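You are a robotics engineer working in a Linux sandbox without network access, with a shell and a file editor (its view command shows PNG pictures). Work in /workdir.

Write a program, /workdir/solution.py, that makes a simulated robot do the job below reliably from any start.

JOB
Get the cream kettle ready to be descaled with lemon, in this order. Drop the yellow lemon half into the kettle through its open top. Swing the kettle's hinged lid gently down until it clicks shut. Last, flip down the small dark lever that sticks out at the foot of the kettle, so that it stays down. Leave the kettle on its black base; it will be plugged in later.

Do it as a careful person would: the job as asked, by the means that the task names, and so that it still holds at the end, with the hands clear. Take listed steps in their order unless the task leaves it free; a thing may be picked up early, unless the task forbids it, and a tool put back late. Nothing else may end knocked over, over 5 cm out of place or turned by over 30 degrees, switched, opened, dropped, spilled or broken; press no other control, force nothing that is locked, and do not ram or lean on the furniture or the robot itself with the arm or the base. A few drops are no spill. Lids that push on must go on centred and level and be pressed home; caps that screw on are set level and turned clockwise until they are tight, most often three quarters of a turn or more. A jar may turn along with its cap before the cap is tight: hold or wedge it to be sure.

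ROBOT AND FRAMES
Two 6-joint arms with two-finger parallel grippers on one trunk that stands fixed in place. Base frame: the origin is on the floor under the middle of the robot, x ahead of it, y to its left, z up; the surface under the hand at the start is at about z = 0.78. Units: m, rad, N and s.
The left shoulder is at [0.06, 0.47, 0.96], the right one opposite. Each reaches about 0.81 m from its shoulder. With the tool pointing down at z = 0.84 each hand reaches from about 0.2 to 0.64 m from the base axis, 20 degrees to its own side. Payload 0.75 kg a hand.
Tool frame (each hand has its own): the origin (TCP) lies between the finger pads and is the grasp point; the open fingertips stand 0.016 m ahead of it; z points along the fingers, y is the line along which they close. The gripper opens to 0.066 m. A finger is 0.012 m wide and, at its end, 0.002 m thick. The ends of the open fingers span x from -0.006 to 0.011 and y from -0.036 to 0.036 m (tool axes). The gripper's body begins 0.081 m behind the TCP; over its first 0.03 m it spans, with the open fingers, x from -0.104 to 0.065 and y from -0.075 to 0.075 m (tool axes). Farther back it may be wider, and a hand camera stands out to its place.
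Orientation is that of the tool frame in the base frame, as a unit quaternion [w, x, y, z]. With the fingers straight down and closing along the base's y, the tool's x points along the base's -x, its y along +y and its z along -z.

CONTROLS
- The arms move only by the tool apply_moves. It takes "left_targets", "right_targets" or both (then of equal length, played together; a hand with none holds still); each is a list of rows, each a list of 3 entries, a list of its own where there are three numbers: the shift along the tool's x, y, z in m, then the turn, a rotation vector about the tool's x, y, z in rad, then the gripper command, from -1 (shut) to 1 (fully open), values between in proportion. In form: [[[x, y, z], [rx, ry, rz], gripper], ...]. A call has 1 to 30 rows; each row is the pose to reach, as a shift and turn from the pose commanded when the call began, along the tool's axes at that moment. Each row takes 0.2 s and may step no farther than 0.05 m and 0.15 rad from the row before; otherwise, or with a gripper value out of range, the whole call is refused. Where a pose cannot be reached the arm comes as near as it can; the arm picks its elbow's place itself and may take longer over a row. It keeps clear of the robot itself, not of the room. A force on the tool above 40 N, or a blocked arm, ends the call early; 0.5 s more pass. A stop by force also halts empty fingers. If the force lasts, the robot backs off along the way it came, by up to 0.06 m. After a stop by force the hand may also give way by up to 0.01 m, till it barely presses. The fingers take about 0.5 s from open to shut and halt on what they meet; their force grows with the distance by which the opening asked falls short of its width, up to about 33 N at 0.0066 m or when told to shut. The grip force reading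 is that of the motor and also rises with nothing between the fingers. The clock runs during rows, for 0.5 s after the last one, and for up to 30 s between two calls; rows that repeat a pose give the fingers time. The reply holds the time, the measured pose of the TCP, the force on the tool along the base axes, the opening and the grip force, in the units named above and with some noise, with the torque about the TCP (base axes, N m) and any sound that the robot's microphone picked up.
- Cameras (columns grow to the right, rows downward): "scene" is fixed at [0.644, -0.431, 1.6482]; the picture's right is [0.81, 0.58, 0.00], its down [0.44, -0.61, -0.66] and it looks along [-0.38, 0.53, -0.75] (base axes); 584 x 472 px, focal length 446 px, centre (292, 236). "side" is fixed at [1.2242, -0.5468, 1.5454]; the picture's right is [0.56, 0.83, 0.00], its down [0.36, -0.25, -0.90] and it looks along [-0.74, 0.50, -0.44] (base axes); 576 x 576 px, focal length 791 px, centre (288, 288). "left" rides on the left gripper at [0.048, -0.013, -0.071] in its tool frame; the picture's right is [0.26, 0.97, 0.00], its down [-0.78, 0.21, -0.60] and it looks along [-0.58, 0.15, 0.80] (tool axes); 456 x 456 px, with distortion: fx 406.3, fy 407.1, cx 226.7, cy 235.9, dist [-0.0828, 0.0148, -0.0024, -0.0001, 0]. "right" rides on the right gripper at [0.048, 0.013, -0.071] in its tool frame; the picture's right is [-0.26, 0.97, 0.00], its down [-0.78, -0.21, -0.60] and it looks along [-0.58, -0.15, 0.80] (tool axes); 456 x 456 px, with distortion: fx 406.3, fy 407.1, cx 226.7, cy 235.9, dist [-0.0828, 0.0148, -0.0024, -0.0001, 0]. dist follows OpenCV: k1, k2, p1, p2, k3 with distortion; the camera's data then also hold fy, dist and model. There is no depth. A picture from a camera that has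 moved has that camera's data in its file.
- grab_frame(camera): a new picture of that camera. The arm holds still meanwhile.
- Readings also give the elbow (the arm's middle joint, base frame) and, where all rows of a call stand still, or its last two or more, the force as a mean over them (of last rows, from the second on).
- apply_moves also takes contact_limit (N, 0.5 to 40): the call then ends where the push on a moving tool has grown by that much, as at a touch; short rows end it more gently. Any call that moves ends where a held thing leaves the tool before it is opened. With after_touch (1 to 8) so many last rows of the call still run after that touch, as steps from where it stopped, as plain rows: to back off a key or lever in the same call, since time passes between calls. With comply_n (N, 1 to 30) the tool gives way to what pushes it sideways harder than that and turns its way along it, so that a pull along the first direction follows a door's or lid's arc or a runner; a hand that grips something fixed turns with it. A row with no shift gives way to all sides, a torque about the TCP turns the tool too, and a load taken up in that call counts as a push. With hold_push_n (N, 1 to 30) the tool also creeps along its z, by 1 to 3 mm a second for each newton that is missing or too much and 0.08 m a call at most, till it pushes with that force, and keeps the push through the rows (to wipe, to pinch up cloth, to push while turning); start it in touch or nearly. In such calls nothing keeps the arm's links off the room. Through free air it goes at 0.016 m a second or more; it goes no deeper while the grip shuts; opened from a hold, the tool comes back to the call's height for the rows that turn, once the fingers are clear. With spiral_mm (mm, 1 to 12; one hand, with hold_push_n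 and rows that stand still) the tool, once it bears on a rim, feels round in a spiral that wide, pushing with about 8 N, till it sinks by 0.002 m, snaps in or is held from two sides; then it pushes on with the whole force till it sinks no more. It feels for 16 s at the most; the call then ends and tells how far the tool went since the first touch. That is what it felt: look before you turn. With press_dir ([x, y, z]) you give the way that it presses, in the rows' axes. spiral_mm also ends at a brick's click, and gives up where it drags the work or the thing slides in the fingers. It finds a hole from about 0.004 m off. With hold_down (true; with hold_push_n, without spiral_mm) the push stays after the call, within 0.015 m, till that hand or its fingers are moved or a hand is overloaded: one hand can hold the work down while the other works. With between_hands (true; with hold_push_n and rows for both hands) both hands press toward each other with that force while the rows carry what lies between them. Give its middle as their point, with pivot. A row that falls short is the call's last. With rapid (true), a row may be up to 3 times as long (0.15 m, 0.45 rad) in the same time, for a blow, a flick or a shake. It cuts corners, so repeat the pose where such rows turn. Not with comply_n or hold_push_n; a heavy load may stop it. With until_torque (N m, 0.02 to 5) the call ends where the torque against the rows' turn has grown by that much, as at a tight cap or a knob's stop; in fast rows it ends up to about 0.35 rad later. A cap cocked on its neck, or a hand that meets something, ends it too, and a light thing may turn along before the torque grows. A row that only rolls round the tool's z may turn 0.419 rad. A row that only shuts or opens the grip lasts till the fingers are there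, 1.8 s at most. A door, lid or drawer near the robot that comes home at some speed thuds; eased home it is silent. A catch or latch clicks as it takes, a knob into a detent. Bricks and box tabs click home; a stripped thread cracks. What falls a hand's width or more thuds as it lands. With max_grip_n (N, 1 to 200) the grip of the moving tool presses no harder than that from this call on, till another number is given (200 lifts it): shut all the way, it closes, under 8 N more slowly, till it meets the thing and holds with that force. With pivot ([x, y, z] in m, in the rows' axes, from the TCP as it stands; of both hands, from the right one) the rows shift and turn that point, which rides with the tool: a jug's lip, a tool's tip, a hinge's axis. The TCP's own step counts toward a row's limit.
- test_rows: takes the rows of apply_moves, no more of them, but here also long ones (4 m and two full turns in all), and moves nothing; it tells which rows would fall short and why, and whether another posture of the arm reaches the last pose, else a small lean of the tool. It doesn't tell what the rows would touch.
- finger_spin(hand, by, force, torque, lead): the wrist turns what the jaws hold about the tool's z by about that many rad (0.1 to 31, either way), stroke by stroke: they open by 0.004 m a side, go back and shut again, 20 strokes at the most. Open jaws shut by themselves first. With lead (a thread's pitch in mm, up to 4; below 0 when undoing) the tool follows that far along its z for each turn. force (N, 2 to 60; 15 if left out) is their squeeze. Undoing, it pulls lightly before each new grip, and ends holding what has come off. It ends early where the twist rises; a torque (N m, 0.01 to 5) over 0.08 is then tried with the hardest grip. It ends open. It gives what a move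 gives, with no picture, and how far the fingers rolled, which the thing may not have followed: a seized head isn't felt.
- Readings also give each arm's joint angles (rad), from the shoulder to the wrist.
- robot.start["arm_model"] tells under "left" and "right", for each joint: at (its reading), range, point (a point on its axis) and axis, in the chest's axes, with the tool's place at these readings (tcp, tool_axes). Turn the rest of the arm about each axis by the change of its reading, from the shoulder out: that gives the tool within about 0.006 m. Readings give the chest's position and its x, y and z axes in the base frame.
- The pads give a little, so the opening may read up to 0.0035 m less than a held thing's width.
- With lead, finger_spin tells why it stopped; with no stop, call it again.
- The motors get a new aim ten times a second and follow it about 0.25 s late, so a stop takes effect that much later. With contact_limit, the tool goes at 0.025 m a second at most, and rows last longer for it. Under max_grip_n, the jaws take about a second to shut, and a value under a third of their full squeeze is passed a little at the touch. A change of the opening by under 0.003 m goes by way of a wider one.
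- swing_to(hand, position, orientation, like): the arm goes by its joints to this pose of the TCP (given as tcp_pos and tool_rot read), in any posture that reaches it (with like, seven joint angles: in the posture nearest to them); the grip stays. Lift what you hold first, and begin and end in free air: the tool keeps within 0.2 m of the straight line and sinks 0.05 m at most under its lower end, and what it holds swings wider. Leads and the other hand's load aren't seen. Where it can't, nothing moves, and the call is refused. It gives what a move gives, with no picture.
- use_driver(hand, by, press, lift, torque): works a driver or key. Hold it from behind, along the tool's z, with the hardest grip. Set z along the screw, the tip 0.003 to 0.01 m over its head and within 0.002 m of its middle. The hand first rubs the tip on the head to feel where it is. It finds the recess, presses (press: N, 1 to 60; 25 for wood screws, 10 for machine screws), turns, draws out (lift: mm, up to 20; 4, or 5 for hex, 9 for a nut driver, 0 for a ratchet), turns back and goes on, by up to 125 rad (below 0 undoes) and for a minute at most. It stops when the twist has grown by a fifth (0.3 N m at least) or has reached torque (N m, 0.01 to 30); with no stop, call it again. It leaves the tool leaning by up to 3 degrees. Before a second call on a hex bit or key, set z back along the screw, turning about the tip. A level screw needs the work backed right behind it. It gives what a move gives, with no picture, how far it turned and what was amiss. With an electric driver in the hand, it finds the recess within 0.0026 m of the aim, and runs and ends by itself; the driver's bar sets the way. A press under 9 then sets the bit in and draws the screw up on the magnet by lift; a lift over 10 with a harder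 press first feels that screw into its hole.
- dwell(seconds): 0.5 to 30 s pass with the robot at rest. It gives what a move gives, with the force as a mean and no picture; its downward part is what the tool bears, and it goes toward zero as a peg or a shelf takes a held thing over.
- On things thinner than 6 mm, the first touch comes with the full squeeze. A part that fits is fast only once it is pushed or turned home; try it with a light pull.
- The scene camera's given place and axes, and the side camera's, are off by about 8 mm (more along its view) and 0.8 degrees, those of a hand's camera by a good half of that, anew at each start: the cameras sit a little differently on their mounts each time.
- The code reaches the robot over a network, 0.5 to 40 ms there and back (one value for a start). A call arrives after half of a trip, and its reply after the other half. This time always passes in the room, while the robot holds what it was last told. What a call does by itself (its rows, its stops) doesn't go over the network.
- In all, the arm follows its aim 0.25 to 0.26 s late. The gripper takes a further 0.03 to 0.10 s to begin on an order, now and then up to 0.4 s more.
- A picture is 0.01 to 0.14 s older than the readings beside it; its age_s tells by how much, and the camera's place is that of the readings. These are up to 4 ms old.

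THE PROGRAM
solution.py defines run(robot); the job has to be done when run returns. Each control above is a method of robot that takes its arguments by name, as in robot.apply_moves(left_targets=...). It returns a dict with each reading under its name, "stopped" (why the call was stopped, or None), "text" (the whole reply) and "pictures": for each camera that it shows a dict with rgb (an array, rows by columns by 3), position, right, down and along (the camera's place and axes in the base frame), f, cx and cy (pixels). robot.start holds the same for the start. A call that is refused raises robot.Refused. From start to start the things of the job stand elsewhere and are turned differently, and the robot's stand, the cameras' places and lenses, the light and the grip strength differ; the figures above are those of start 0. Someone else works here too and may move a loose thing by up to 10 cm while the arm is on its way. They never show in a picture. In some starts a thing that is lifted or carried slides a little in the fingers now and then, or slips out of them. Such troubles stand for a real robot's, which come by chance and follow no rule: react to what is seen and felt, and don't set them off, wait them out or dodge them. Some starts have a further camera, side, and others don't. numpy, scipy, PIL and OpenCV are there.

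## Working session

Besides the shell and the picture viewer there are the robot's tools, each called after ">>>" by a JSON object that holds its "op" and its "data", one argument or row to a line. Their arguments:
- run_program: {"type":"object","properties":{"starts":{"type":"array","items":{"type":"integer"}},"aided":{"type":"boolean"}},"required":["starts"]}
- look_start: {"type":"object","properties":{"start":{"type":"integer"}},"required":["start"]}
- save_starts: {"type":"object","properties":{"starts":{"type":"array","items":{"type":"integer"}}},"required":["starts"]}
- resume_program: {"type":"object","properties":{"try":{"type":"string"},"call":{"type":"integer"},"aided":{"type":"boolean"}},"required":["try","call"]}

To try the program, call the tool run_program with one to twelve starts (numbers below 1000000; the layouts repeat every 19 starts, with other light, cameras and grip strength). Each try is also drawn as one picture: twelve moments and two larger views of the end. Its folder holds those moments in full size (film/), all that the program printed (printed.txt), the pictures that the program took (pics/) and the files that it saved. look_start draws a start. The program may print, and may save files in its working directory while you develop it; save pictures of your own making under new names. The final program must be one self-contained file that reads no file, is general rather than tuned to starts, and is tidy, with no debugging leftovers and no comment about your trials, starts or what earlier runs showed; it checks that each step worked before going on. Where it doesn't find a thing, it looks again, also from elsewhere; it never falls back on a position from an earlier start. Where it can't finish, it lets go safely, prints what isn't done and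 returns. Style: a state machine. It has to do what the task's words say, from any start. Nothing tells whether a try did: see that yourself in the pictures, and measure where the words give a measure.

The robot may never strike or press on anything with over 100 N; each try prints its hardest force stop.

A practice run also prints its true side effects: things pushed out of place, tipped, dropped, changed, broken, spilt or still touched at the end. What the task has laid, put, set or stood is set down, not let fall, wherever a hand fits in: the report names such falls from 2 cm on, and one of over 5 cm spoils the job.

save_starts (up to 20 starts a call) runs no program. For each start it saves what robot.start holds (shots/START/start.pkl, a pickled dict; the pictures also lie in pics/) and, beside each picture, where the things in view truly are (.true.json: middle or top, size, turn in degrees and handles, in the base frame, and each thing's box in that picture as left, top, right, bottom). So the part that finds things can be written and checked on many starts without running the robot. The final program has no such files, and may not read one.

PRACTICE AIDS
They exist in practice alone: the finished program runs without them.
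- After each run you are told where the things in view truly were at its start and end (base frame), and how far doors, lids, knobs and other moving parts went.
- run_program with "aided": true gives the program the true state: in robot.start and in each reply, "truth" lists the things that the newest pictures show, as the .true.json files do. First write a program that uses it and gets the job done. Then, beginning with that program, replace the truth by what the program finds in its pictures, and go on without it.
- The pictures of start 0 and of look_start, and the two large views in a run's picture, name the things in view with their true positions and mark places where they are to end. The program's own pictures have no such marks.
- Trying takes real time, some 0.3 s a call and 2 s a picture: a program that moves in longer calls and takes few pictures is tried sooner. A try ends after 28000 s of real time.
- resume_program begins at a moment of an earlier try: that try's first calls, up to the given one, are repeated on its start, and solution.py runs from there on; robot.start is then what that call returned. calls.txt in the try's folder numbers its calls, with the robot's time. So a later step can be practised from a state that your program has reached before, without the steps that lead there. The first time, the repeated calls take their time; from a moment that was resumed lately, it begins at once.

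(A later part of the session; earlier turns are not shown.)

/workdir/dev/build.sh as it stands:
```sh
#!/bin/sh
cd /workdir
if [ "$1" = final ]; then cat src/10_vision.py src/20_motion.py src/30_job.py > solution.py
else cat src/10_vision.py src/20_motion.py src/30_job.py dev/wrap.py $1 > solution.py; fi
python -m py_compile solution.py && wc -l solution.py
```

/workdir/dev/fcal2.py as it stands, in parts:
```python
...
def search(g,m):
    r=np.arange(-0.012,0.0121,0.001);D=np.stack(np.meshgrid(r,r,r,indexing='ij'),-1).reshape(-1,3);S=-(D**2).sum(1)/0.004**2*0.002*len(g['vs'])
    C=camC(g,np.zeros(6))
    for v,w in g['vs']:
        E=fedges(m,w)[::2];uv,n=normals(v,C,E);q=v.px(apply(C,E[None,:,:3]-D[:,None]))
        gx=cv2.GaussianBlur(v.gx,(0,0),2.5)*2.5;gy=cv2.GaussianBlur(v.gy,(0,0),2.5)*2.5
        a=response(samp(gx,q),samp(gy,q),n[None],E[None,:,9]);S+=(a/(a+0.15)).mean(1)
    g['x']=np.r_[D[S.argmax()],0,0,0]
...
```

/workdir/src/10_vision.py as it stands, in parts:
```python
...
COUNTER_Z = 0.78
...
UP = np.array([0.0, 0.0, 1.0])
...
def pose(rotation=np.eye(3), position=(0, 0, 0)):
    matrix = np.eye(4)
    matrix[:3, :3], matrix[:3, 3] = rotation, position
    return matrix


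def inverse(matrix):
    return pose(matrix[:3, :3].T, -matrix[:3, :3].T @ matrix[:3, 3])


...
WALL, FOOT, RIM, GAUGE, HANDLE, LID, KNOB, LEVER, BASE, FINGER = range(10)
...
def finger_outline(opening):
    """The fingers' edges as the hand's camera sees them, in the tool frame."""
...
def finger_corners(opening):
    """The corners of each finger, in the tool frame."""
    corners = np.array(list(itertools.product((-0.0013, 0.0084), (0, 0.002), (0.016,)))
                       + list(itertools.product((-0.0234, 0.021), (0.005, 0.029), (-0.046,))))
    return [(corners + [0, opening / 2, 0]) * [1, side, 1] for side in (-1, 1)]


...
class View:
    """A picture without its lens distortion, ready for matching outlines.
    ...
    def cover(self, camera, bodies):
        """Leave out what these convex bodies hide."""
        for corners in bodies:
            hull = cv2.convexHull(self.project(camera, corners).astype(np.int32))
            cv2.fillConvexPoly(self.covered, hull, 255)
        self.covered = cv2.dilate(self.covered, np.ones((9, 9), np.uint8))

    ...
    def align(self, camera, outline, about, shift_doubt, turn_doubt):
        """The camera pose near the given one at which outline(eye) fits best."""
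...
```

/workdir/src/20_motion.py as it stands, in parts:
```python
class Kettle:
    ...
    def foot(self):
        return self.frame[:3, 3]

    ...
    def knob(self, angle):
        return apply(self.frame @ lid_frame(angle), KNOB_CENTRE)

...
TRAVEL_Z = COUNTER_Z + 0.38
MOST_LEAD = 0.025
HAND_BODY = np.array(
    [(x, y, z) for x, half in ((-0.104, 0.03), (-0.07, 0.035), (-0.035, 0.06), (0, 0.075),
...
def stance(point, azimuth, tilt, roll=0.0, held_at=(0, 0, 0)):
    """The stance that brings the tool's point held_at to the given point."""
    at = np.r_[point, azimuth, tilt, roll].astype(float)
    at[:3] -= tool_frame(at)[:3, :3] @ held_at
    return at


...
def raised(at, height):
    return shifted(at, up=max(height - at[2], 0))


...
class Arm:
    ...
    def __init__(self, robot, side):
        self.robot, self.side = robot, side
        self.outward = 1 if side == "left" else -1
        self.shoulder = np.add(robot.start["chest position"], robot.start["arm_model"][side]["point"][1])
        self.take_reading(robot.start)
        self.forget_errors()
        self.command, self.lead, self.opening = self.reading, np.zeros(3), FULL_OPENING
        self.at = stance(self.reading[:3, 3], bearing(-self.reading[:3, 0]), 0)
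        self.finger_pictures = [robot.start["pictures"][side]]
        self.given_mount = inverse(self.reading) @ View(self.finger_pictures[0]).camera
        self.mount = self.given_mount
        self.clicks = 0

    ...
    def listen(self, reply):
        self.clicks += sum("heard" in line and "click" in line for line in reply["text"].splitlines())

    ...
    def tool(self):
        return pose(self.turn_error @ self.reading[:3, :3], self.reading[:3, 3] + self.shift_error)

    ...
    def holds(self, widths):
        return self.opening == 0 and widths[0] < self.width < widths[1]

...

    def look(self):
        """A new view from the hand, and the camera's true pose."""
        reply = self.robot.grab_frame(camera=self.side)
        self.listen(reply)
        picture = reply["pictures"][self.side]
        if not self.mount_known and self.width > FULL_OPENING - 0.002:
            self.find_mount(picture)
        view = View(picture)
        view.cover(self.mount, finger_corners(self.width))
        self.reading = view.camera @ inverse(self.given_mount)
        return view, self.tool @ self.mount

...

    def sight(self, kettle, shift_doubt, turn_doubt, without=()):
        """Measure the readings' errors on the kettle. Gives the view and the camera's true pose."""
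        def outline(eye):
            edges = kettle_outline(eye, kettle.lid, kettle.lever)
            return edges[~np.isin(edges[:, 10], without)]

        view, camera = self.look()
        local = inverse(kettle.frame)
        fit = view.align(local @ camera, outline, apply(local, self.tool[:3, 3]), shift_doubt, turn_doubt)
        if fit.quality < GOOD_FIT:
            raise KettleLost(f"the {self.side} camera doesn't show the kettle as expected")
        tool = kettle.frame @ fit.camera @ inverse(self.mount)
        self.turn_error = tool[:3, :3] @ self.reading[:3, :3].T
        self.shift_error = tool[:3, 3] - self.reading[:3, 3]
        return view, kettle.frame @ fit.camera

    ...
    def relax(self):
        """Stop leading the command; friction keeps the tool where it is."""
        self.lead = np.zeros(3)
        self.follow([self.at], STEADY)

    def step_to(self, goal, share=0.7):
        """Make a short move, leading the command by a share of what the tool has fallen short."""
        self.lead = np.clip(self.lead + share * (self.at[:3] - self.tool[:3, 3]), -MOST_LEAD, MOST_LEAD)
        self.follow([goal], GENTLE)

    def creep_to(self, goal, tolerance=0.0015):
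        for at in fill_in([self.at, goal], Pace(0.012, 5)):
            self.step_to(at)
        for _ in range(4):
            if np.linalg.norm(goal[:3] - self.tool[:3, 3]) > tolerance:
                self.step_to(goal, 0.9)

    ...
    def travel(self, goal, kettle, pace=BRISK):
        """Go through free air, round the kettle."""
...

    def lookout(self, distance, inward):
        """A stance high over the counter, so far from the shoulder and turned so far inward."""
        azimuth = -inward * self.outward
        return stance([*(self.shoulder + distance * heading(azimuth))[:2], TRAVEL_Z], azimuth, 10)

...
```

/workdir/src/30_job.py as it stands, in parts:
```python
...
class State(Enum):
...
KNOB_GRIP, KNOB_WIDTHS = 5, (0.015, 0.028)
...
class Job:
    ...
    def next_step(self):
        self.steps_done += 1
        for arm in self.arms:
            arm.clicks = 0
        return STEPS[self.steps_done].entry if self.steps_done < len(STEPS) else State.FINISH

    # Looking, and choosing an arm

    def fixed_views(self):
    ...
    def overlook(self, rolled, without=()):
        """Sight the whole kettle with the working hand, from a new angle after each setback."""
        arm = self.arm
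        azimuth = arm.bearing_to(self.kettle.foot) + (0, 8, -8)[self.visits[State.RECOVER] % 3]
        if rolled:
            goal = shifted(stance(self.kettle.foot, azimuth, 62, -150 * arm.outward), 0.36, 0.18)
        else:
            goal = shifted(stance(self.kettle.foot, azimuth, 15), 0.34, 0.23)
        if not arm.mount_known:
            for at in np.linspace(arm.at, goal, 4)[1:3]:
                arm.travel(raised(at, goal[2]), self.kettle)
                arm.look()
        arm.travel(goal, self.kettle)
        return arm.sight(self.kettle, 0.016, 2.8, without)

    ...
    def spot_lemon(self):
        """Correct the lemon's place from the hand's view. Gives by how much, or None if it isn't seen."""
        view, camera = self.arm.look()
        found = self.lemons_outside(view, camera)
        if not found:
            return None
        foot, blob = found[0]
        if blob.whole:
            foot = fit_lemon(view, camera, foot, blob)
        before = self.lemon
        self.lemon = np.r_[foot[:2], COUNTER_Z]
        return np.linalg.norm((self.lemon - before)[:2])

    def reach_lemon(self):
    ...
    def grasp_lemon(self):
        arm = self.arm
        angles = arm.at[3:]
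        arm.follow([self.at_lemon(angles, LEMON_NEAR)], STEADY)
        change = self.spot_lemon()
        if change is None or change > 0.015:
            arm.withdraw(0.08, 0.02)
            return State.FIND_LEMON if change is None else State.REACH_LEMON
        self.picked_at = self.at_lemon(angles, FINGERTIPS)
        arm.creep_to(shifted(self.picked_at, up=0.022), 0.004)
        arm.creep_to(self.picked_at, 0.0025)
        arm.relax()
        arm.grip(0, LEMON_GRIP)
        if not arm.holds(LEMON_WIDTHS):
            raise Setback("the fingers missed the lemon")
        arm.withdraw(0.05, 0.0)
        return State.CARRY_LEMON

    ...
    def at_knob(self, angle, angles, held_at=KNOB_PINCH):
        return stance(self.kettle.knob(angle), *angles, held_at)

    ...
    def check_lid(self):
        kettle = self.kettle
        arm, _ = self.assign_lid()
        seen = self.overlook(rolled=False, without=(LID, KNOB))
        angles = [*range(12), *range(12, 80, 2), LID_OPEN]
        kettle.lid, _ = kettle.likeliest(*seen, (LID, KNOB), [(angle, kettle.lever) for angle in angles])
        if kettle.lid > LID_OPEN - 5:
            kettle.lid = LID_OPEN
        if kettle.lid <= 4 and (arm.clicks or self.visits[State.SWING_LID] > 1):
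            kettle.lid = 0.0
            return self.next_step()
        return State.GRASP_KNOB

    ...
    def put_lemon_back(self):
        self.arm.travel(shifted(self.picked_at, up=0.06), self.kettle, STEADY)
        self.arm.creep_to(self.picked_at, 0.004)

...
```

```bash
cd /workdir && python - <<'E'
s=open('src/20_motion.py').read()
s=s.replace('''        self.finger_pictures = [robot.start["pictures"][side]]
        self.given_mount = inverse(self.reading) @ View(self.finger_pictures[0]).camera
        self.mount = self.given_mount
''','''        self.given_mount = inverse(self.reading) @ View(robot.start["pictures"][side]).camera
        self.mount, self.finger_pictures = self.given_mount, []
''')
a=s.index("    def look(self):");b=s.index("    def sight(self")
s=s[:a]+'''    def picture(self):
        reply = self.robot.grab_frame(camera=self.side)
        self.listen(reply)
        return reply["pictures"][self.side]

    def look(self):
        """A new view from the hand, and the camera's true pose."""
        view = View(self.picture())
        view.cover(self.mount, finger_corners(self.width))
        self.reading = view.camera @ inverse(self.given_mount)
        return view, self.tool @ self.mount

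    def find_mount(self, kettle):
        """Find the camera's place on the hand from the open fingers, with the backdrops averaged out."""
        for inward, tilt in ((10, 30), (15, 55), (30, 65), (40, 45), (0, 65), (-15, 55), (20, 10)):
            self.travel(self.lookout(0.24 + 0.002 * tilt, inward, tilt), kettle)
            self.finger_pictures.append(self.picture())
            if len(self.finger_pictures) >= 4:
                blend = np.mean([picture["rgb"] for picture in self.finger_pictures], axis=0)
                fit = View(dict(self.finger_pictures[0], rgb=blend)).align(
                    self.given_mount, lambda eye: finger_outline(self.width), self.given_mount[:3, 3], 0.004, 0.35)
                if fit.quality > 0.5:
                    self.mount = fit.camera
                if fit.quality > 0.65:
                    return

'''+s[b:]
s=s.replace('''    def lookout(self, distance, inward):''','''    def lookout(self, distance, inward, tilt=10):''').replace("TRAVEL_Z], azimuth, 10)","TRAVEL_Z], azimuth, tilt)")
open('src/20_motion.py','w').write(s)
s=open('src/30_job.py').read()
s=s.replace('''            for at in np.linspace(arm.at, goal, 4)[1:3]:
                arm.travel(raised(at, goal[2]), self.kettle)
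                arm.look()
''','''            arm.find_mount(self.kettle)
''')
s=s.replace('''        before = self.lemon
        self.lemon = np.r_[foot[:2], COUNTER_Z]
        return np.linalg.norm((self.lemon - before)[:2])
''','''        rise = foot[2] - COUNTER_Z
        before, self.lemon = self.lemon, np.r_[foot[:2], COUNTER_Z + (0.7 * rise if abs(rise) < 0.012 else 0)]
        return np.linalg.norm((self.lemon - before)[:2])
''')
s=s.replace("arm.creep_to(self.picked_at, 0.0025)","arm.creep_to(self.picked_at, 0.004)")
s=s.replace('''        seen = self.overlook(rolled=False, without=(LID, KNOB))
''','''        if not self.visits[State.GRASP_KNOB]:
            self.overlook(rolled=False)
            return State.GRASP_KNOB
        seen = self.overlook(rolled=False, without=(LID, KNOB))
''')
open('src/30_job.py','w').write(s)
E
cat > dev/summ2.py <<'E'
import sys,re,glob
for r in sys.argv[1:]:
    L=open(r+'/log.txt').read().splitlines();st='';o=[];w=[];sw=[]
    for l in L:
        if l.startswith('=='): st=l[3:];continue
        m=re.search(r'q=([-\d.]+)',l)
        if m:o.append(st.split('_')[-1][:3]+m[1][1:])
        m=re.search(r'share ([\d.]+)',l)
        if m:o.append('Y'+m[1])
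        m=re.search(r'likeliest \((.*?)\)',l)
        if m:o.append('<'+m[1].replace('.0','').replace(' ','')+'>')
        m=re.search(r'fit \[.* ([\d.]+) *\] area',l)
        if m:o.append('z%+.0f'%((float(m[1])-.78)*1000))
        m=re.search(r' w=([\d.]+) gf=([\d.]+)',l)
        if m and float(m[2])>2:(sw if 'knob' in st or 'lid' in st else w).append(round(float(m[1])*1000,1))
        if 'heard' in l:o.append('['+l[l.index('heard')+7:][:30]+']')
        if 'stop' in l.lower():o.append('STOP')
    print(r.split('/')[-1],*o,'| w',w[:1],w[-1:],'knob',min(sw,default=0),max(sw,default=0))
E
dev/build.sh
```

```text
1297 solution.py
```

>>> {"op": "run_program", "data": {
  "starts": [5,9,10,1,2,3],
  "aided": true
}}

```text
start 5: the program ran to its end; ended at 155 s after 98 calls; force stops 0; side effects: none; picture: runs/011_start5/film.png
truly, at the start (base frame, m): lemon half middle [0.494, 0.145, 0.797], turned -164.0 degrees; kettle middle [0.52, -0.032, 0.894], turned -90.0 degrees; kettle lid middle [0.521, -0.053, 1.052], turned to 81.8 degrees (shut 0.0, open 82.0); kettle switch middle [0.423, -0.056, 0.818], turned to 0.0 degrees (shut 0.0, open 14.0)
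truly, at the end (base frame, m): lemon half middle [0.522, 0.004, 0.827], turned -168.0 degrees; kettle middle [0.52, -0.026, 0.894], turned -89.0 degrees; kettle lid middle [0.52, 0.002, 0.995], turned to -0.0 degrees (shut 0.0, open 82.0); kettle switch middle [0.425, -0.052, 0.809], turned to 14.0 degrees (shut 0.0, open 14.0); kettle base plug middle [0.488, -0.33, 0.801], turned -90.0 degrees
truly, parts that move: kettle lid turns from 0 (shut) to 82 (open) degrees: 81.8 at the start, -0 to 81.8 on the way, -0 at the end; kettle switch turns from 0 (shut) to 14 (open) degrees: 0 at the start, 0 to 14 on the way, 14 at the end; right table drawer slides from 0 (shut) to 320 (open) mm: 0 at the start, 0 to 0 on the way, 0 at the end
maxF 28.1 [LEMON] [LID] [LEVER]

start 9: the program ran to its end; ended at 151 s after 98 calls; force stops 0; side effects: none; picture: runs/011_start9/film.png
truly, at the start (base frame, m): lemon half middle [0.451, 0.089, 0.797], turned 53.0 degrees; kettle middle [0.47, -0.081, 0.894], turned -90.0 degrees; kettle lid middle [0.471, -0.103, 1.052], turned to 81.8 degrees (shut 0.0, open 82.0); kettle switch middle [0.373, -0.106, 0.818], turned to 0.0 degrees (shut 0.0, open 14.0); kettle base cord middle [0.451, -0.251, 0.789]; kettle base plug middle [0.438, -0.38, 0.801], turned -90.0 degrees
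truly, at the end (base frame, m): lemon half middle [0.487, -0.073, 0.827], turned 35.0 degrees; kettle middle [0.468, -0.077, 0.894], turned -90.0 degrees; kettle lid middle [0.469, -0.049, 0.995], turned to -0.0 degrees (shut 0.0, open 82.0); kettle switch middle [0.373, -0.1, 0.809], turned to 14.0 degrees (shut 0.0, open 14.0); kettle base plug middle [0.438, -0.38, 0.801], turned -90.0 degrees; kettle base cord middle [0.451, -0.251, 0.789]
truly, parts that move: kettle lid turns from 0 (shut) to 82 (open) degrees: 81.8 at the start, -0 to 81.9 on the way, -0 at the end; kettle switch turns from 0 (shut) to 14 (open) degrees: 0 at the start, 0 to 14 on the way, 14 at the end; right table drawer slides from 0 (shut) to 320 (open) mm: 0 at the start, 0 to 0 on the way, 0 at the end
maxF 25.2 [LEMON] [LID] [LEVER]

start 10: the program ran to its end; ended at 159 s after 100 calls; force stops 0; side effects: none; picture: runs/011_start10/film.png
truly, at the start (base frame, m): lemon half middle [0.469, 0.21, 0.797], turned -79.0 degrees; kettle middle [0.52, -0.031, 0.894], turned -90.0 degrees; kettle lid middle [0.521, -0.053, 1.052], turned to 81.8 degrees (shut 0.0, open 82.0); kettle switch middle [0.423, -0.056, 0.818], turned to 0.0 degrees (shut 0.0, open 14.0)
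truly, at the end (base frame, m): lemon half middle [0.536, -0.033, 0.827], turned -101.0 degrees; kettle middle [0.519, -0.027, 0.894], turned -84.0 degrees; kettle lid middle [0.517, 0.001, 0.995], turned to -0.0 degrees (shut 0.0, open 82.0); kettle switch middle [0.426, -0.06, 0.809], turned to 14.0 degrees (shut 0.0, open 14.0); kettle base plug middle [0.488, -0.33, 0.801], turned -90.0 degrees
truly, parts that move: kettle lid turns from 0 (shut) to 82 (open) degrees: 81.8 at the start, -0 to 82 on the way, -0 at the end; kettle switch turns from 0 (shut) to 14 (open) degrees: 0 at the start, 0 to 14 on the way, 14 at the end
maxF 28.4 [LEMON] [LID] [LEVER]

start 1: the program ran to its end; ended at 170 s after 107 calls; force stops 0; side effects: none; picture: runs/011_start1/film.png
truly, at the start (base frame, m): lemon half middle [0.459, 0.249, 0.797], turned -152.0 degrees; kettle middle [0.47, -0.081, 0.894], turned -90.0 degrees; kettle lid middle [0.471, -0.103, 1.052], turned to 81.8 degrees (shut 0.0, open 82.0); kettle switch middle [0.373, -0.106, 0.818], turned to 0.0 degrees (shut 0.0, open 14.0); kettle base middle [0.47, -0.05, 0.791], turned -90.0 degrees
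truly, at the end (base frame, m): lemon half middle [0.488, -0.082, 0.827], turned 161.0 degrees; kettle middle [0.468, -0.076, 0.894], turned -90.0 degrees; kettle lid middle [0.469, -0.048, 0.995], turned to -0.0 degrees (shut 0.0, open 82.0); kettle switch middle [0.373, -0.1, 0.809], turned to 14.0 degrees (shut 0.0, open 14.0); kettle base plug middle [0.438, -0.38, 0.801], turned -90.0 degrees; kettle base cord middle [0.451, -0.251, 0.789]
truly, parts that move: kettle lid turns from 0 (shut) to 82 (open) degrees: 81.8 at the start, -0 to 81.9 on the way, -0 at the end; kettle switch turns from 0 (shut) to 14 (open) degrees: 0 at the start, 0 to 14 on the way, 14 at the end
maxF 25.5 [LEMON] [LID] [LEVER]

start 2: the program ran to its end; ended at 159 s after 103 calls; force stops 0; side effects: none; picture: runs/011_start2/film.png
truly, at the start (base frame, m): lemon half middle [0.466, 0.121, 0.797], turned 78.0 degrees; kettle middle [0.52, -0.081, 0.894], turned -90.0 degrees; kettle lid middle [0.521, -0.103, 1.052], turned to 81.8 degrees (shut 0.0, open 82.0); kettle switch middle [0.423, -0.106, 0.818], turned to 0.0 degrees (shut 0.0, open 14.0)
truly, at the end (base frame, m): lemon half middle [0.545, -0.087, 0.827], turned 85.0 degrees; kettle middle [0.522, -0.078, 0.894], turned -87.0 degrees; kettle lid middle [0.521, -0.05, 0.995], turned to -0.0 degrees (shut 0.0, open 82.0); kettle switch middle [0.428, -0.106, 0.809], turned to 14.0 degrees (shut 0.0, open 14.0); kettle base plug middle [0.488, -0.38, 0.801], turned -90.0 degrees; kettle base cord middle [0.501, -0.251, 0.788]
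truly, parts that move: kettle lid turns from 0 (shut) to 82 (open) degrees: 81.8 at the start, -0 to 82 on the way, -0 at the end; kettle switch turns from 0 (shut) to 14 (open) degrees: 0 at the start, 0 to 14 on the way, 14 at the end; right table drawer slides from 0 (shut) to 320 (open) mm: 0 at the start, 0 to 0 on the way, 0 at the end
maxF 24.2 [LEMON] [LID] [LEVER]

start 3: the program ran to its end; ended at 166 s after 106 calls; force stops 0; side effects: none; picture: runs/011_start3/film.png
truly, at the start (base frame, m): lemon half middle [0.416, 0.099, 0.797], turned 156.0 degrees; kettle middle [0.47, -0.082, 0.894], turned -90.0 degrees; kettle lid middle [0.471, -0.103, 1.052], turned to 81.8 degrees (shut 0.0, open 82.0); kettle switch middle [0.373, -0.106, 0.818], turned to 0.0 degrees (shut 0.0, open 14.0); kettle base cord middle [0.451, -0.251, 0.789]; kettle base plug middle [0.438, -0.38, 0.801], turned -90.0 degrees; ribbed glass middle [0.5, 0.82, 1.388], turned -90.0 degrees
truly, at the end (base frame, m): lemon half middle [0.49, -0.07, 0.827], turned 173.0 degrees; kettle middle [0.468, -0.081, 0.894], turned -90.0 degrees; kettle lid middle [0.468, -0.053, 0.995], turned to -0.0 degrees (shut 0.0, open 82.0); kettle switch middle [0.372, -0.103, 0.809], turned to 14.0 degrees (shut 0.0, open 14.0); kettle base plug middle [0.438, -0.38, 0.801], turned -90.0 degrees; kettle base cord middle [0.451, -0.251, 0.789]
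truly, parts that move: kettle lid turns from 0 (shut) to 82 (open) degrees: 81.8 at the start, -0 to 81.8 on the way, -0 at the end; kettle switch turns from 0 (shut) to 14 (open) degrees: 0 at the start, 0 to 14 on the way, 14 at the end; left table drawer slides from 0 (shut) to 320 (open) mm: 0 at the start, 0 to 0 on the way, 0 at the end; right table drawer slides from 0 (shut) to 320 (open) mm: 0 at the start, 0 to 0 on the way, 0 at the end
maxF 24.3 find_kettle find_lemon reach_lemon grasp_lemon reach_lemon grasp_lemon carry_lemon drop_lemon check_lemon [LID] [LEVER]
```

```bash
cd /workdir && python dev/summ2.py runs/011_*; sed -n '/grasp_knob/,/check_lid/p' runs/011_start10/log.txt | sed 's/half=[^ ]* [^ ]* [^ ]*//; s/ang=\[[^]]*\]//' | cut -c1-130 | tail -n 30 | awk 'NR<9 || NR%2==0'; grep "lemon ray\|'left'" runs/011_start3/log.txt | cut -c1-70 | sed -n 5,14p
```

```text
011_start1 lem.82 lem.65 z+7 z+4 [thud] lem.54 Y0.058 lid.61 lid.61 lid.69 lid.59 kno.62 kno.69 kno.68 [click] lid.57 <0,0> lev.64 <0,1> lev.62 [click] lev.65 <0,15> | w [45.8] [45.8] knob 23.4 23.4
011_start10 lem.80 lem.65 z+8 z+6 [thud] lem.56 Y0.06 lid.73 lid.57 kno.61 kno.59 kno.59 [click] lid.54 <0,0> lev.61 <0,1> lev.59 [click] lev.64 <0,10> | w [46.4] [46.3] knob 23.0 23.5
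011_start2 lem.79 lem.67 z+7 z+4 [thud] lem.53 Y0.048 lid.79 lid.61 kno.62 kno.64 kno.66 [click] lid.61 <1,0> lev.66 <0,1> lev.62 [click] lev.67 <0,10> | w [46.2] [44.9] knob 23.2 23.5
011_start3 lem.74 lem.66 z+5 lem.68 z+5 z+1 [thud] lem.56 Y0.065 lid.73 lid.59 kno.64 kno.67 kno.67 [click] lid.60 <1,0> lev.66 <0,1> lev.64 [click] lev.67 <0,14> | w [45.7] [45.7] knob 23.6 23.7
011_start5 lem.79 lem.60 z+4 z+0 lem.49 Y0.073 lid.70 lid.59 kno.62 kno.64 kno.61 [click] lid.59 <1,0> lev.63 <0,1> lev.60 [click] lev.67 <0,14> | w [45.5] [45.1] knob 22.8 23.2
011_start9 lem.83 lem.66 z+2 z-1 [thud] lem.50 Y0.062 lid.67 lid.58 kno.63 kno.69 kno.68 [click] lid.59 <0,0> lev.64 <0,1> lev.61 [click] lev.66 <0,10> | w [45.6] [0.0] knob 23.7 24.0
 54 ['right']  kettle=[0.52, -0.031, 0.894]/0 lid=[0.52, -0.074, 1.072]/81.8 switch=[0.423, -0.056, 0.818]/0.0
    fit10 q=0.59 shift=[ 0.  -0.1  0.3] turn=[-0. -0.  0.]
 55 t=89.4 r n=3 p=[ 0.5187 -0.0893  1.0812] miss=[ 0.7 -1.5 -1.3] lead=[ 2.6  2.4 -2.4]  w=0.046 gf=0.0 F=[-17.6, -8.7, -3.4] 
 56 t=90.5 r n=3 p=[ 0.5194 -0.0813  1.0793] miss=[-0.   0.2  0.5] lead=[ 2.1  3.4 -1.5]  w=0.046 gf=0.0 F=[-17.2, -11.1, -4.0] 
 57 t=91.4 r n=2 p=[ 0.5195 -0.0813  1.0792] miss=[0.1 0.2 0.4] lead=[0. 0. 0.]  w=0.046 gf=0.0 F=[8.4, 4.9, 4.6] 
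 58 t=94.2 r n=3 p=[ 0.5205 -0.0834  1.0758] miss=[ 1.1 -1.9 -3. ] lead=[0. 0. 0.]  w=0.023 gf=5.8 F=[-3.2, -2.1, 0.1] 
== swing_lid
 59 t=95.3 r n=3 p=[ 0.5199 -0.079   1.0766] miss=[ 0.5 -5.6 -3. ] lead=[-0.8  1.4  2.1]  w=0.023 gf=6.4 F=[-16.2, -11.1, -6.2] 
 61 t=97.5 r n=3 p=[ 0.52   -0.0577  1.0761] miss=[ 0.6 -0.6 -2.7] lead=[-1.5  6.   6.1]  w=0.023 gf=6.1 F=[-19.1, -12.4, -7.1] 
 63 t=99.8 r n=3 p=[ 0.52   -0.0418  1.0731] miss=[ 0.6 -0.4 -1.4] lead=[-2.1  7.4  9.5]  w=0.0231 gf=6.3 F=[-20.7, -17.2, -8.3] 
 65 t=102.1 r n=3 p=[ 0.5202 -0.027   1.0676] miss=[ 0.8 -0.1  0.5] lead=[-2.9  8.4 10.2]  w=0.0232 gf=6.4 F=[-18.8, -16.8, -3.3] 
 67 t=104.3 r n=3 p=[ 0.5205 -0.0159  1.0581] miss=[ 1.1 -1.7  1.2] lead=[-4.   9.   8.6]  w=0.0233 gf=6.6 F=[-16.7, -16.3, -1.1] 
 69 t=106.6 r n=3 p=[ 0.5209 -0.0049  1.0454] miss=[ 1.5 -0.9  1.2] lead=[-5.5 10.9  6.7]  w=0.0233 gf=7.0 F=[-18.6, -17.7, -0.5] 
 71 t=108.6 r n=2 p=[0.5207 0.0022 1.0383] miss=[1.3 0.9 3.6] lead=[-7.5 11.3  3.4]  w=0.0233 gf=7.0 F=[6.2, -1.0, 5.1] 
 73 t=110.5 r n=2 p=[0.5209 0.0028 1.0321] miss=[ 1.5 -0.6  2.4] lead=[-9.3 10.8 -1. ]  w=0.0234 gf=7.4 F=[8.9, 0.2, 5.4] 
 75 t=112.3 r n=2 p=[0.5179 0.0068 1.0268] miss=[-1.5  1.6  2.3] lead=[-9.4 10.  -3.8]  w=0.0235 gf=6.5 F=[7.7, 1.5, 5.1] 
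 77 t=114.2 r n=2 p=[0.516  0.0072 1.0243] miss=[-3.4  1.3  2.4] lead=[0. 0. 0.]  w=0.0235 gf=6.9 F=[-15.5, -8.0, -0.1] 
 79 t=117.2 r n=5 p=[ 0.5139 -0.0345  1.0554] miss=[  3.5   2.  -16.5] lead=[0. 0. 0.]  w=0.0468 gf=0.1 F=[19.5, 12.7, 0.9] 
== check_lid
 15 ['left'] half=[0.416, 0.099, 0.797]/0 kettle=[0.47, -0.082, 0.894]
 17 ['left'] half=[0.416, 0.099, 0.797]/0 kettle=[0.47, -0.082, 0.894]
    lemon ray [0.4262 0.1006 0.78  ] fit [0.4252 0.1014 0.7848] area 8
 19 ['left'] half=[0.485, 0.127, 0.797]/0 kettle=[0.47, -0.082, 0.894]
 22 ['left'] half=[0.502, 0.134, 0.797]/0 kettle=[0.47, -0.082, 0.894]
 24 ['left'] half=[0.502, 0.134, 0.797]/0 kettle=[0.47, -0.082, 0.894]
 26 ['left'] half=[0.502, 0.134, 0.797]/0 kettle=[0.47, -0.082, 0.894]
    lemon ray [0.5135 0.1353 0.78  ] fit [0.5123 0.1358 0.7846] area 8
 28 ['left'] half=[0.502, 0.134, 0.797]/0 kettle=[0.47, -0.082, 0.894]
    lemon ray [0.5109 0.1311 0.78  ] fit [0.5089 0.1316 0.7814] area 1
```

```bash
cd /workdir && grep -n "w=0.0 \|w=0.000" runs/011_start9/log.txt | cut -c1-150 | head -3; python - <<'E'
s=open('src/20_motion.py').read()
s=s.replace('''        """Stop leading the command; friction keeps the tool where it is."""
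        self.lead = np.zeros(3)
''','''        """Lead the command by no more than the arm sags; friction keeps the tool where it is."""
        self.lead = SAG * UP
''')
s=s.replace("MOST_LEAD = 0.025\n","SAG, SLACK, MOST_LEAD = 0.003, 0.0008, 0.025\n")
s=s.replace('''        self.lead = np.clip(self.lead + share * (self.at[:3] - self.tool[:3, 3]), -MOST_LEAD, MOST_LEAD)
''','''        short = self.at[:3] - self.tool[:3, 3]
        short -= np.clip(short, -SLACK, SLACK)
        self.lead = np.clip(self.lead + share * short, -MOST_LEAD, MOST_LEAD)
''').replace("def step_to(self, goal, share=0.7)","def step_to(self, goal, share=0.8)").replace("self.step_to(goal, 0.9)","self.step_to(goal, 1.0)").replace("tolerance=0.0015","tolerance=0.002")
open('src/20_motion.py','w').write(s)
s=open('src/30_job.py').read()
s=s.replace('''        arm.clicks = 0
        while angle > -7 and arm.holds(KNOB_WIDTHS) and not (arm.clicks and angle < 10):
            angle -= 6 if angle > 12 else 2
            arm.step_to(self.at_knob(angle, arm.at[3:]))
''','''        arm.at = np.r_[arm.tool[:3, 3], arm.at[3:]]
        offset = arm.at[:3] - kettle.knob(angle)
        arm.clicks = 0
        while angle > -7 and arm.holds(KNOB_WIDTHS) and not (arm.clicks and angle < 10):
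            angle -= 6 if angle > 12 else 2
            arm.step_to(stance(kettle.knob(angle) + offset, *arm.at[3:]))
''')
open('src/30_job.py','w').write(s)
E
dev/build.sh
```

```text
117: 86 t=133.4 r n=3 p=[ 0.3335 -0.1312  0.8734] miss=[0.8 1.3 4.2] lead=[0. 0. 0.] ang=[30. 45.  0.] w=0.0 gf=16.1 F=[-1.3, -2.2, 3.9] 
118: 87 t=134.8 r n=4 p=[ 0.367  -0.1144  0.8625] miss=[-0.3 -1.9  3.3] lead=[0. 0. 0.] ang=[30. 45.  0.] w=0.0 gf=15.2 F=[-9.0, -9.9, 3.9] 
119: 88 t=135.9 r n=3 p=[ 0.369  -0.1125  0.8538] miss=[-0.5 -1.3  0.6] lead=[ 0.2  1.4 -2.3] ang=[30. 45.  0.] w=0.0 gf=16.0 F=[-8.1, -9.5, 5.7] 
1301 solution.py
```

>>> {"op": "run_program", "data": {
  "starts": [200,201,202,203,204,205,206,207,208,209,210,211]
}}

```text
start 200: the program ran to its end; ended at 160 s after 98 calls; force stops 0; side effects: none; picture: runs/012_start200/film.png
truly, at the start (base frame, m): lemon half middle [0.469, 0.21, 0.797], turned -79.0 degrees; kettle middle [0.52, -0.031, 0.894], turned -90.0 degrees; kettle lid middle [0.521, -0.053, 1.052], turned to 81.8 degrees (shut 0.0, open 82.0); kettle switch middle [0.423, -0.056, 0.818], turned to 0.0 degrees (shut 0.0, open 14.0); kettle base plug middle [0.488, -0.33, 0.801], turned -90.0 degrees
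truly, at the end (base frame, m): lemon half middle [0.545, -0.039, 0.827], turned -105.0 degrees; kettle middle [0.519, -0.029, 0.894], turned -91.0 degrees; kettle lid middle [0.52, -0.001, 0.995], turned to -0.0 degrees (shut 0.0, open 82.0); kettle switch middle [0.423, -0.051, 0.809], turned to 14.0 degrees (shut 0.0, open 14.0); kettle base plug middle [0.488, -0.33, 0.801], turned -90.0 degrees
truly, parts that move: kettle lid turns from 0 (shut) to 82 (open) degrees: 81.8 at the start, -0 to 81.8 on the way, -0 at the end; kettle switch turns from 0 (shut) to 14 (open) degrees: 0 at the start, 0 to 14 on the way, 14 at the end
maxF 25.1 [LEMON] [LID] [LEVER]

start 201: the program ran to its end; ended at 170 s after 103 calls; force stops 0; side effects: none; picture: runs/012_start201/film.png
truly, at the start (base frame, m): lemon half middle [0.407, 0.1, 0.797], turned 135.0 degrees; kettle middle [0.47, -0.082, 0.894], turned -90.0 degrees; kettle lid middle [0.471, -0.103, 1.052], turned to 81.8 degrees (shut 0.0, open 82.0); kettle switch middle [0.373, -0.106, 0.818], turned to 0.0 degrees (shut 0.0, open 14.0); kettle base cord middle [0.451, -0.251, 0.789]; kettle base plug middle [0.438, -0.38, 0.801], turned -90.0 degrees
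truly, at the end (base frame, m): lemon half middle [0.485, -0.085, 0.827], turned 132.0 degrees; kettle middle [0.469, -0.079, 0.894], turned -91.0 degrees; kettle lid middle [0.47, -0.051, 0.995], turned to -0.0 degrees (shut 0.0, open 82.0); kettle switch middle [0.373, -0.101, 0.809], turned to 14.0 degrees (shut 0.0, open 14.0); kettle base plug middle [0.438, -0.38, 0.801], turned -90.0 degrees; kettle base cord middle [0.451, -0.251, 0.789]
truly, parts that move: kettle lid turns from 0 (shut) to 82 (open) degrees: 81.8 at the start, -0 to 82 on the way, -0 at the end; kettle switch turns from 0 (shut) to 14 (open) degrees: 0 at the start, 0 to 14 on the way, 14 at the end; right table drawer slides from 0 (shut) to 320 (open) mm: 0 at the start, 0 to 0 on the way, 0 at the end
maxF 23.6 [LEMON] [LID] [LEVER]

start 202: the program ran to its end; ended at 172 s after 106 calls; force stops 0; side effects: none; picture: runs/012_start202/film.png
truly, at the start (base frame, m): lemon half middle [0.388, 0.199, 0.797], turned -44.0 degrees; kettle middle [0.47, -0.031, 0.894], turned -90.0 degrees; kettle lid middle [0.471, -0.053, 1.052], turned to 81.8 degrees (shut 0.0, open 82.0); kettle switch middle [0.373, -0.056, 0.818], turned to 0.0 degrees (shut 0.0, open 14.0); kettle base plug middle [0.438, -0.33, 0.801], turned -90.0 degrees
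truly, at the end (base frame, m): lemon half middle [0.489, -0.024, 0.827], turned -35.0 degrees; kettle middle [0.469, -0.029, 0.894], turned -92.0 degrees; kettle lid middle [0.471, -0.001, 0.995], turned to -0.0 degrees (shut 0.0, open 82.0); kettle switch middle [0.373, -0.049, 0.809], turned to 14.0 degrees (shut 0.0, open 14.0); kettle base plug middle [0.438, -0.33, 0.801], turned -90.0 degrees; kettle base cord middle [0.451, -0.201, 0.789]
truly, parts that move: kettle lid turns from 0 (shut) to 82 (open) degrees: 81.8 at the start, -0 to 81.8 on the way, -0 at the end; kettle switch turns from 0 (shut) to 14 (open) degrees: 0 at the start, 0 to 14 on the way, 14 at the end; left table drawer slides from 0 (shut) to 320 (open) mm: 0 at the start, 0 to 0 on the way, 0 at the end; right table drawer slides from 0 (shut) to 320 (open) mm: 0 at the start, 0 to 0 on the way, 0 at the end
maxF 26.6 [LEMON] [LID] [LEVER]

start 203: the program ran to its end; ended at 158 s after 99 calls; force stops 0; side effects: none; picture: runs/012_start203/film.png
truly, at the start (base frame, m): lemon half middle [0.455, 0.203, 0.797], turned 124.0 degrees; kettle middle [0.47, -0.082, 0.894], turned -90.0 degrees; kettle lid middle [0.471, -0.103, 1.052], turned to 81.8 degrees (shut 0.0, open 82.0); kettle switch middle [0.373, -0.106, 0.818], turned to 0.0 degrees (shut 0.0, open 14.0); kettle base middle [0.47, -0.05, 0.791], turned -90.0 degrees
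truly, at the end (base frame, m): lemon half middle [0.481, -0.052, 0.827], turned 139.0 degrees; kettle middle [0.469, -0.08, 0.894], turned -91.0 degrees; kettle lid middle [0.47, -0.052, 0.995], turned to -0.0 degrees (shut 0.0, open 82.0); kettle switch middle [0.373, -0.101, 0.809], turned to 14.0 degrees (shut 0.0, open 14.0); kettle base plug middle [0.438, -0.38, 0.801], turned -90.0 degrees; kettle base cord middle [0.451, -0.251, 0.788]
truly, parts that move: kettle lid turns from 0 (shut) to 82 (open) degrees: 81.8 at the start, -0 to 82 on the way, -0 at the end; kettle switch turns from 0 (shut) to 14 (open) degrees: 0 at the start, 0 to 14 on the way, 14 at the end
maxF 25.5 [LEMON] [LID] [LEVER]

start 204: the program ran to its end; ended at 145 s after 85 calls; force stops 0; side effects: none; picture: runs/012_start204/film.png
truly, at the start (base frame, m): lemon half middle [0.397, 0.173, 0.797], turned -149.0 degrees; kettle middle [0.47, -0.081, 0.894], turned -90.0 degrees; kettle lid middle [0.471, -0.103, 1.052], turned to 81.8 degrees (shut 0.0, open 82.0); kettle switch middle [0.373, -0.106, 0.818], turned to 0.0 degrees (shut 0.0, open 14.0); kettle base cord middle [0.451, -0.251, 0.789]; kettle base plug middle [0.438, -0.38, 0.801], turned -90.0 degrees
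truly, at the end (base frame, m): lemon half middle [0.488, -0.076, 0.827], turned -146.0 degrees; kettle middle [0.47, -0.082, 0.894], turned -90.0 degrees; kettle lid middle [0.47, -0.054, 0.995], turned to -0.0 degrees (shut 0.0, open 82.0); kettle switch middle [0.374, -0.105, 0.809], turned to 14.0 degrees (shut 0.0, open 14.0); kettle base plug middle [0.438, -0.38, 0.801], turned -90.0 degrees; kettle base cord middle [0.451, -0.251, 0.789]
truly, parts that move: kettle lid turns from 0 (shut) to 82 (open) degrees: 81.8 at the start, -0 to 82 on the way, -0 at the end; kettle switch turns from 0 (shut) to 14 (open) degrees: 0 at the start, 0 to 14 on the way, 14 at the end; right table drawer slides from 0 (shut) to 320 (open) mm: 0 at the start, 0 to 0 on the way, 0 at the end
SWING_LID: the right arm stopped: stopped in row 3 (right hand): the held thing left the tool; the commanded pose is now the measured one
maxF 25.4 [LEMON] check_lid grasp_knob swing_lid recover check_lid [LEVER]

start 205: the program ran to its end; ended at 158 s after 100 calls; force stops 0; side effects: none; picture: runs/012_start205/film.png
truly, at the start (base frame, m): lemon half middle [0.357, 0.13, 0.797], turned -33.0 degrees; kettle middle [0.42, -0.132, 0.894], turned -90.0 degrees; kettle lid middle [0.421, -0.153, 1.052], turned to 81.8 degrees (shut 0.0, open 82.0); kettle switch middle [0.323, -0.156, 0.818], turned to 0.0 degrees (shut 0.0, open 14.0); ribbed glass middle [0.45, 0.77, 1.388], turned -90.0 degrees; kettle base cord middle [0.401, -0.301, 0.789]; kettle base plug middle [0.388, -0.43, 0.801], turned -90.0 degrees; kettle base middle [0.42, -0.1, 0.791], turned -90.0 degrees; honey jar middle [0.57, 0.77, 1.378], turned 0.0 degrees
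truly, at the end (base frame, m): lemon half middle [0.443, -0.141, 0.827], turned 1.0 degrees; kettle middle [0.419, -0.13, 0.894], turned -91.0 degrees; kettle lid middle [0.42, -0.102, 0.995], turned to -0.0 degrees (shut 0.0, open 82.0); kettle switch middle [0.322, -0.151, 0.809], turned to 14.0 degrees (shut 0.0, open 14.0); kettle base plug middle [0.388, -0.43, 0.801], turned -90.0 degrees; kettle base cord middle [0.401, -0.301, 0.789]; ribbed glass middle [0.45, 0.77, 1.388], turned -90.0 degrees; black grape middle [0.56, 0.441, 0.791], turned 67.0 degrees; black grape middle [0.565, 0.414, 0.79], turned -174.0 degrees; black grape middle [0.574, 0.39, 0.791], turned -83.0 degrees; ice cube middle [0.553, -0.317, 0.792], turned 148.0 degrees; ice cube middle [0.566, -0.352, 0.792], turned 147.0 degrees; black grape middle [0.578, 0.457, 0.79], turned 144.0 degrees
truly, parts that move: kettle lid turns from 0 (shut) to 82 (open) degrees: 81.8 at the start, -0 to 82 on the way, -0 at the end; kettle switch turns from 0 (shut) to 14 (open) degrees: 0 at the start, 0 to 14 on the way, 14 at the end
maxF 28.5 [LEMON] [LID] [LEVER]

start 206: the program ran to its end; ended at 179 s after 111 calls; force stops 0; side effects: none; picture: runs/012_start206/film.png
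truly, at the start (base frame, m): lemon half middle [0.454, 0.151, 0.797], turned -174.0 degrees; kettle middle [0.42, -0.081, 0.894], turned -90.0 degrees; kettle lid middle [0.421, -0.103, 1.052], turned to 81.8 degrees (shut 0.0, open 82.0); kettle switch middle [0.323, -0.106, 0.818], turned to 0.0 degrees (shut 0.0, open 14.0); kettle base middle [0.42, -0.05, 0.791], turned -90.0 degrees; kettle base cord middle [0.401, -0.251, 0.789]
truly, at the end (base frame, m): lemon half middle [0.419, -0.069, 0.827], turned 178.0 degrees; kettle middle [0.415, -0.079, 0.894], turned -91.0 degrees; kettle lid middle [0.416, -0.051, 0.995], turned to -0.0 degrees (shut 0.0, open 82.0); kettle switch middle [0.319, -0.101, 0.809], turned to 14.0 degrees (shut 0.0, open 14.0); kettle base plug middle [0.388, -0.38, 0.801], turned -90.0 degrees; kettle base cord middle [0.401, -0.251, 0.789]
truly, parts that move: kettle lid turns from 0 (shut) to 82 (open) degrees: 81.8 at the start, -0 to 81.8 on the way, -0 at the end; kettle switch turns from 0 (shut) to 14 (open) degrees: 0 at the start, 0 to 14 on the way, 14 at the end; right table drawer slides from 0 (shut) to 320 (open) mm: 0 at the start, 0 to 0 on the way, 0 at the end
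maxF 21.6 find_kettle find_lemon reach_lemon grasp_lemon reach_lemon grasp_lemon carry_lemon drop_lemon check_lemon [LID] [LEVER]

start 207: the program ran to its end; ended at 212 s after 140 calls; force stops 0; side effects: none; picture: runs/012_start207/film.png
truly, at the start (base frame, m): lemon half middle [0.355, 0.241, 0.797], turned -49.0 degrees; kettle middle [0.42, -0.082, 0.894], turned -90.0 degrees; kettle lid middle [0.421, -0.103, 1.052], turned to 81.8 degrees (shut 0.0, open 82.0); kettle switch middle [0.323, -0.106, 0.818], turned to 0.0 degrees (shut 0.0, open 14.0); kettle base middle [0.42, -0.05, 0.791], turned -90.0 degrees; kettle base cord middle [0.401, -0.251, 0.789]
truly, at the end (base frame, m): lemon half middle [0.412, -0.045, 0.826], turned 89.0 degrees; kettle middle [0.417, -0.078, 0.894], turned -90.0 degrees; kettle lid middle [0.417, -0.05, 0.995], turned to -0.0 degrees (shut 0.0, open 82.0); kettle switch middle [0.321, -0.102, 0.809], turned to 14.0 degrees (shut 0.0, open 14.0); kettle base plug middle [0.388, -0.38, 0.801], turned -90.0 degrees; kettle base cord middle [0.401, -0.251, 0.789]; black grape middle [0.56, 0.491, 0.791], turned 67.0 degrees; black grape middle [0.565, 0.464, 0.79], turned -174.0 degrees; black grape middle [0.574, 0.44, 0.791], turned -83.0 degrees
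truly, parts that move: kettle lid turns from 0 (shut) to 82 (open) degrees: 81.8 at the start, -0 to 82 on the way, -0 at the end; kettle switch turns from 0 (shut) to 14 (open) degrees: 0 at the start, 0 to 14 on the way, 14 at the end; right table drawer slides from 0 (shut) to 320 (open) mm: 0 at the start, 0 to 0 on the way, 0 at the end
CARRY_LEMON: the left arm stopped: stopped in row 8 (left hand): the held thing left the tool; the commanded pose is now the measured one
REACH_LEMON: the left hand has no clear way
maxF 23.1 find_kettle find_lemon reach_lemon grasp_lemon carry_lemon recover find_lemon reach_lemon recover find_lemon reach_lemon grasp_lemon reach_lemon grasp_lemon carry_lemon drop_lemon check_lemon [LID] [LEVER]

start 208: the program ran to its end; ended at 159 s after 100 calls; force stops 0; side effects: none; picture: runs/012_start208/film.png
truly, at the start (base frame, m): lemon half middle [0.353, 0.095, 0.797], turned -163.0 degrees; kettle middle [0.42, -0.082, 0.894], turned -90.0 degrees; kettle lid middle [0.421, -0.103, 1.052], turned to 81.8 degrees (shut 0.0, open 82.0); kettle switch middle [0.323, -0.106, 0.818], turned to 0.0 degrees (shut 0.0, open 14.0); ribbed glass middle [0.35, 0.82, 1.388], turned -90.0 degrees; kettle base cord middle [0.401, -0.251, 0.789]; kettle base middle [0.42, -0.05, 0.791], turned -90.0 degrees
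truly, at the end (base frame, m): lemon half middle [0.439, -0.073, 0.827], turned -173.0 degrees; kettle middle [0.419, -0.081, 0.894], turned -92.0 degrees; kettle lid middle [0.42, -0.053, 0.995], turned to -0.0 degrees (shut 0.0, open 82.0); kettle switch middle [0.322, -0.101, 0.809], turned to 14.0 degrees (shut 0.0, open 14.0); kettle base plug middle [0.388, -0.38, 0.801], turned -90.0 degrees; kettle base cord middle [0.401, -0.251, 0.789]; black grape middle [0.56, 0.491, 0.791], turned 67.0 degrees; black grape middle [0.565, 0.464, 0.79], turned -174.0 degrees; black grape middle [0.574, 0.44, 0.791], turned -83.0 degrees; ribbed glass middle [0.35, 0.82, 1.388], turned -90.0 degrees
truly, parts that move: kettle lid turns from 0 (shut) to 82 (open) degrees: 81.8 at the start, -0 to 82 on the way, -0 at the end; kettle switch turns from 0 (shut) to 14 (open) degrees: 0 at the start, 0 to 14 on the way, 14 at the end; right table drawer slides from 0 (shut) to 320 (open) mm: 0 at the start, 0 to 0 on the way, 0 at the end
maxF 25.4 [LEMON] [LID] [LEVER]

start 209: the program ran to its end; ended at 163 s after 102 calls; force stops 0; side effects: none; picture: runs/012_start209/film.png
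truly, at the start (base frame, m): lemon half middle [0.487, 0.147, 0.797], turned 91.0 degrees; kettle middle [0.47, -0.132, 0.894], turned -90.0 degrees; kettle lid middle [0.471, -0.153, 1.052], turned to 81.8 degrees (shut 0.0, open 82.0); kettle switch middle [0.373, -0.156, 0.818], turned to 0.0 degrees (shut 0.0, open 14.0); ribbed glass middle [0.4, 0.77, 1.388], turned -90.0 degrees; kettle base cord middle [0.451, -0.301, 0.789]
truly, at the end (base frame, m): lemon half middle [0.471, -0.107, 0.827], turned 76.0 degrees; kettle middle [0.468, -0.13, 0.894], turned -92.0 degrees; kettle lid middle [0.47, -0.102, 0.995], turned to -0.0 degrees (shut 0.0, open 82.0); kettle switch middle [0.372, -0.149, 0.809], turned to 14.0 degrees (shut 0.0, open 14.0); kettle base plug middle [0.438, -0.43, 0.801], turned -90.0 degrees; kettle base cord middle [0.451, -0.301, 0.789]; ribbed glass middle [0.4, 0.77, 1.388], turned -90.0 degrees
truly, parts that move: kettle lid turns from 0 (shut) to 82 (open) degrees: 81.8 at the start, -0 to 82 on the way, -0 at the end; kettle switch turns from 0 (shut) to 14 (open) degrees: 0 at the start, 0 to 14 on the way, 14 at the end
maxF 25.7 [LEMON] [LID] [LEVER]

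start 210: the program ran to its end; ended at 161 s after 100 calls; force stops 0; side effects: none; picture: runs/012_start210/film.png
truly, at the start (base frame, m): lemon half middle [0.459, 0.249, 0.797], turned -152.0 degrees; kettle middle [0.47, -0.081, 0.894], turned -90.0 degrees; kettle lid middle [0.471, -0.103, 1.052], turned to 81.8 degrees (shut 0.0, open 82.0); kettle switch middle [0.373, -0.106, 0.818], turned to 0.0 degrees (shut 0.0, open 14.0); kettle base middle [0.47, -0.05, 0.791], turned -90.0 degrees
truly, at the end (base frame, m): lemon half middle [0.478, -0.083, 0.827], turned 154.0 degrees; kettle middle [0.468, -0.076, 0.894], turned -91.0 degrees; kettle lid middle [0.468, -0.048, 0.995], turned to -0.0 degrees (shut 0.0, open 82.0); kettle switch middle [0.372, -0.099, 0.809], turned to 14.0 degrees (shut 0.0, open 14.0); kettle base plug middle [0.438, -0.38, 0.801], turned -90.0 degrees; kettle base cord middle [0.451, -0.251, 0.788]
truly, parts that move: kettle lid turns from 0 (shut) to 82 (open) degrees: 81.8 at the start, -0 to 81.9 on the way, -0 at the end; kettle switch turns from 0 (shut) to 14 (open) degrees: 0 at the start, 0 to 14 on the way, 14 at the end
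maxF 25.4 [LEMON] [LID] [LEVER]

start 211: the program ran to its end; ended at 173 s after 110 calls; force stops 0; side effects: none; picture: runs/012_start211/film.png
truly, at the start (base frame, m): lemon half middle [0.466, 0.121, 0.797], turned 78.0 degrees; kettle middle [0.52, -0.081, 0.894], turned -90.0 degrees; kettle lid middle [0.521, -0.103, 1.052], turned to 81.8 degrees (shut 0.0, open 82.0); kettle switch middle [0.423, -0.106, 0.818], turned to 0.0 degrees (shut 0.0, open 14.0); kettle base cord middle [0.501, -0.251, 0.789]
truly, at the end (base frame, m): lemon half middle [0.541, -0.092, 0.827], turned 67.0 degrees; kettle middle [0.519, -0.079, 0.894], turned -91.0 degrees; kettle lid middle [0.52, -0.051, 0.995], turned to -0.0 degrees (shut 0.0, open 82.0); kettle switch middle [0.423, -0.1, 0.809], turned to 14.0 degrees (shut 0.0, open 14.0); kettle base plug middle [0.488, -0.38, 0.801], turned -90.0 degrees; kettle base cord middle [0.501, -0.251, 0.789]
truly, parts that move: kettle lid turns from 0 (shut) to 82 (open) degrees: 81.8 at the start, -0 to 81.8 on the way, -0 at the end; kettle switch turns from 0 (shut) to 14 (open) degrees: 0 at the start, 0 to 14 on the way, 14 at the end; right table drawer slides from 0 (shut) to 320 (open) mm: 0 at the start, 0 to 0 on the way, 0 at the end
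maxF 23.5 find_kettle find_lemon reach_lemon grasp_lemon reach_lemon grasp_lemon carry_lemon drop_lemon check_lemon [LID] [LEVER]
```

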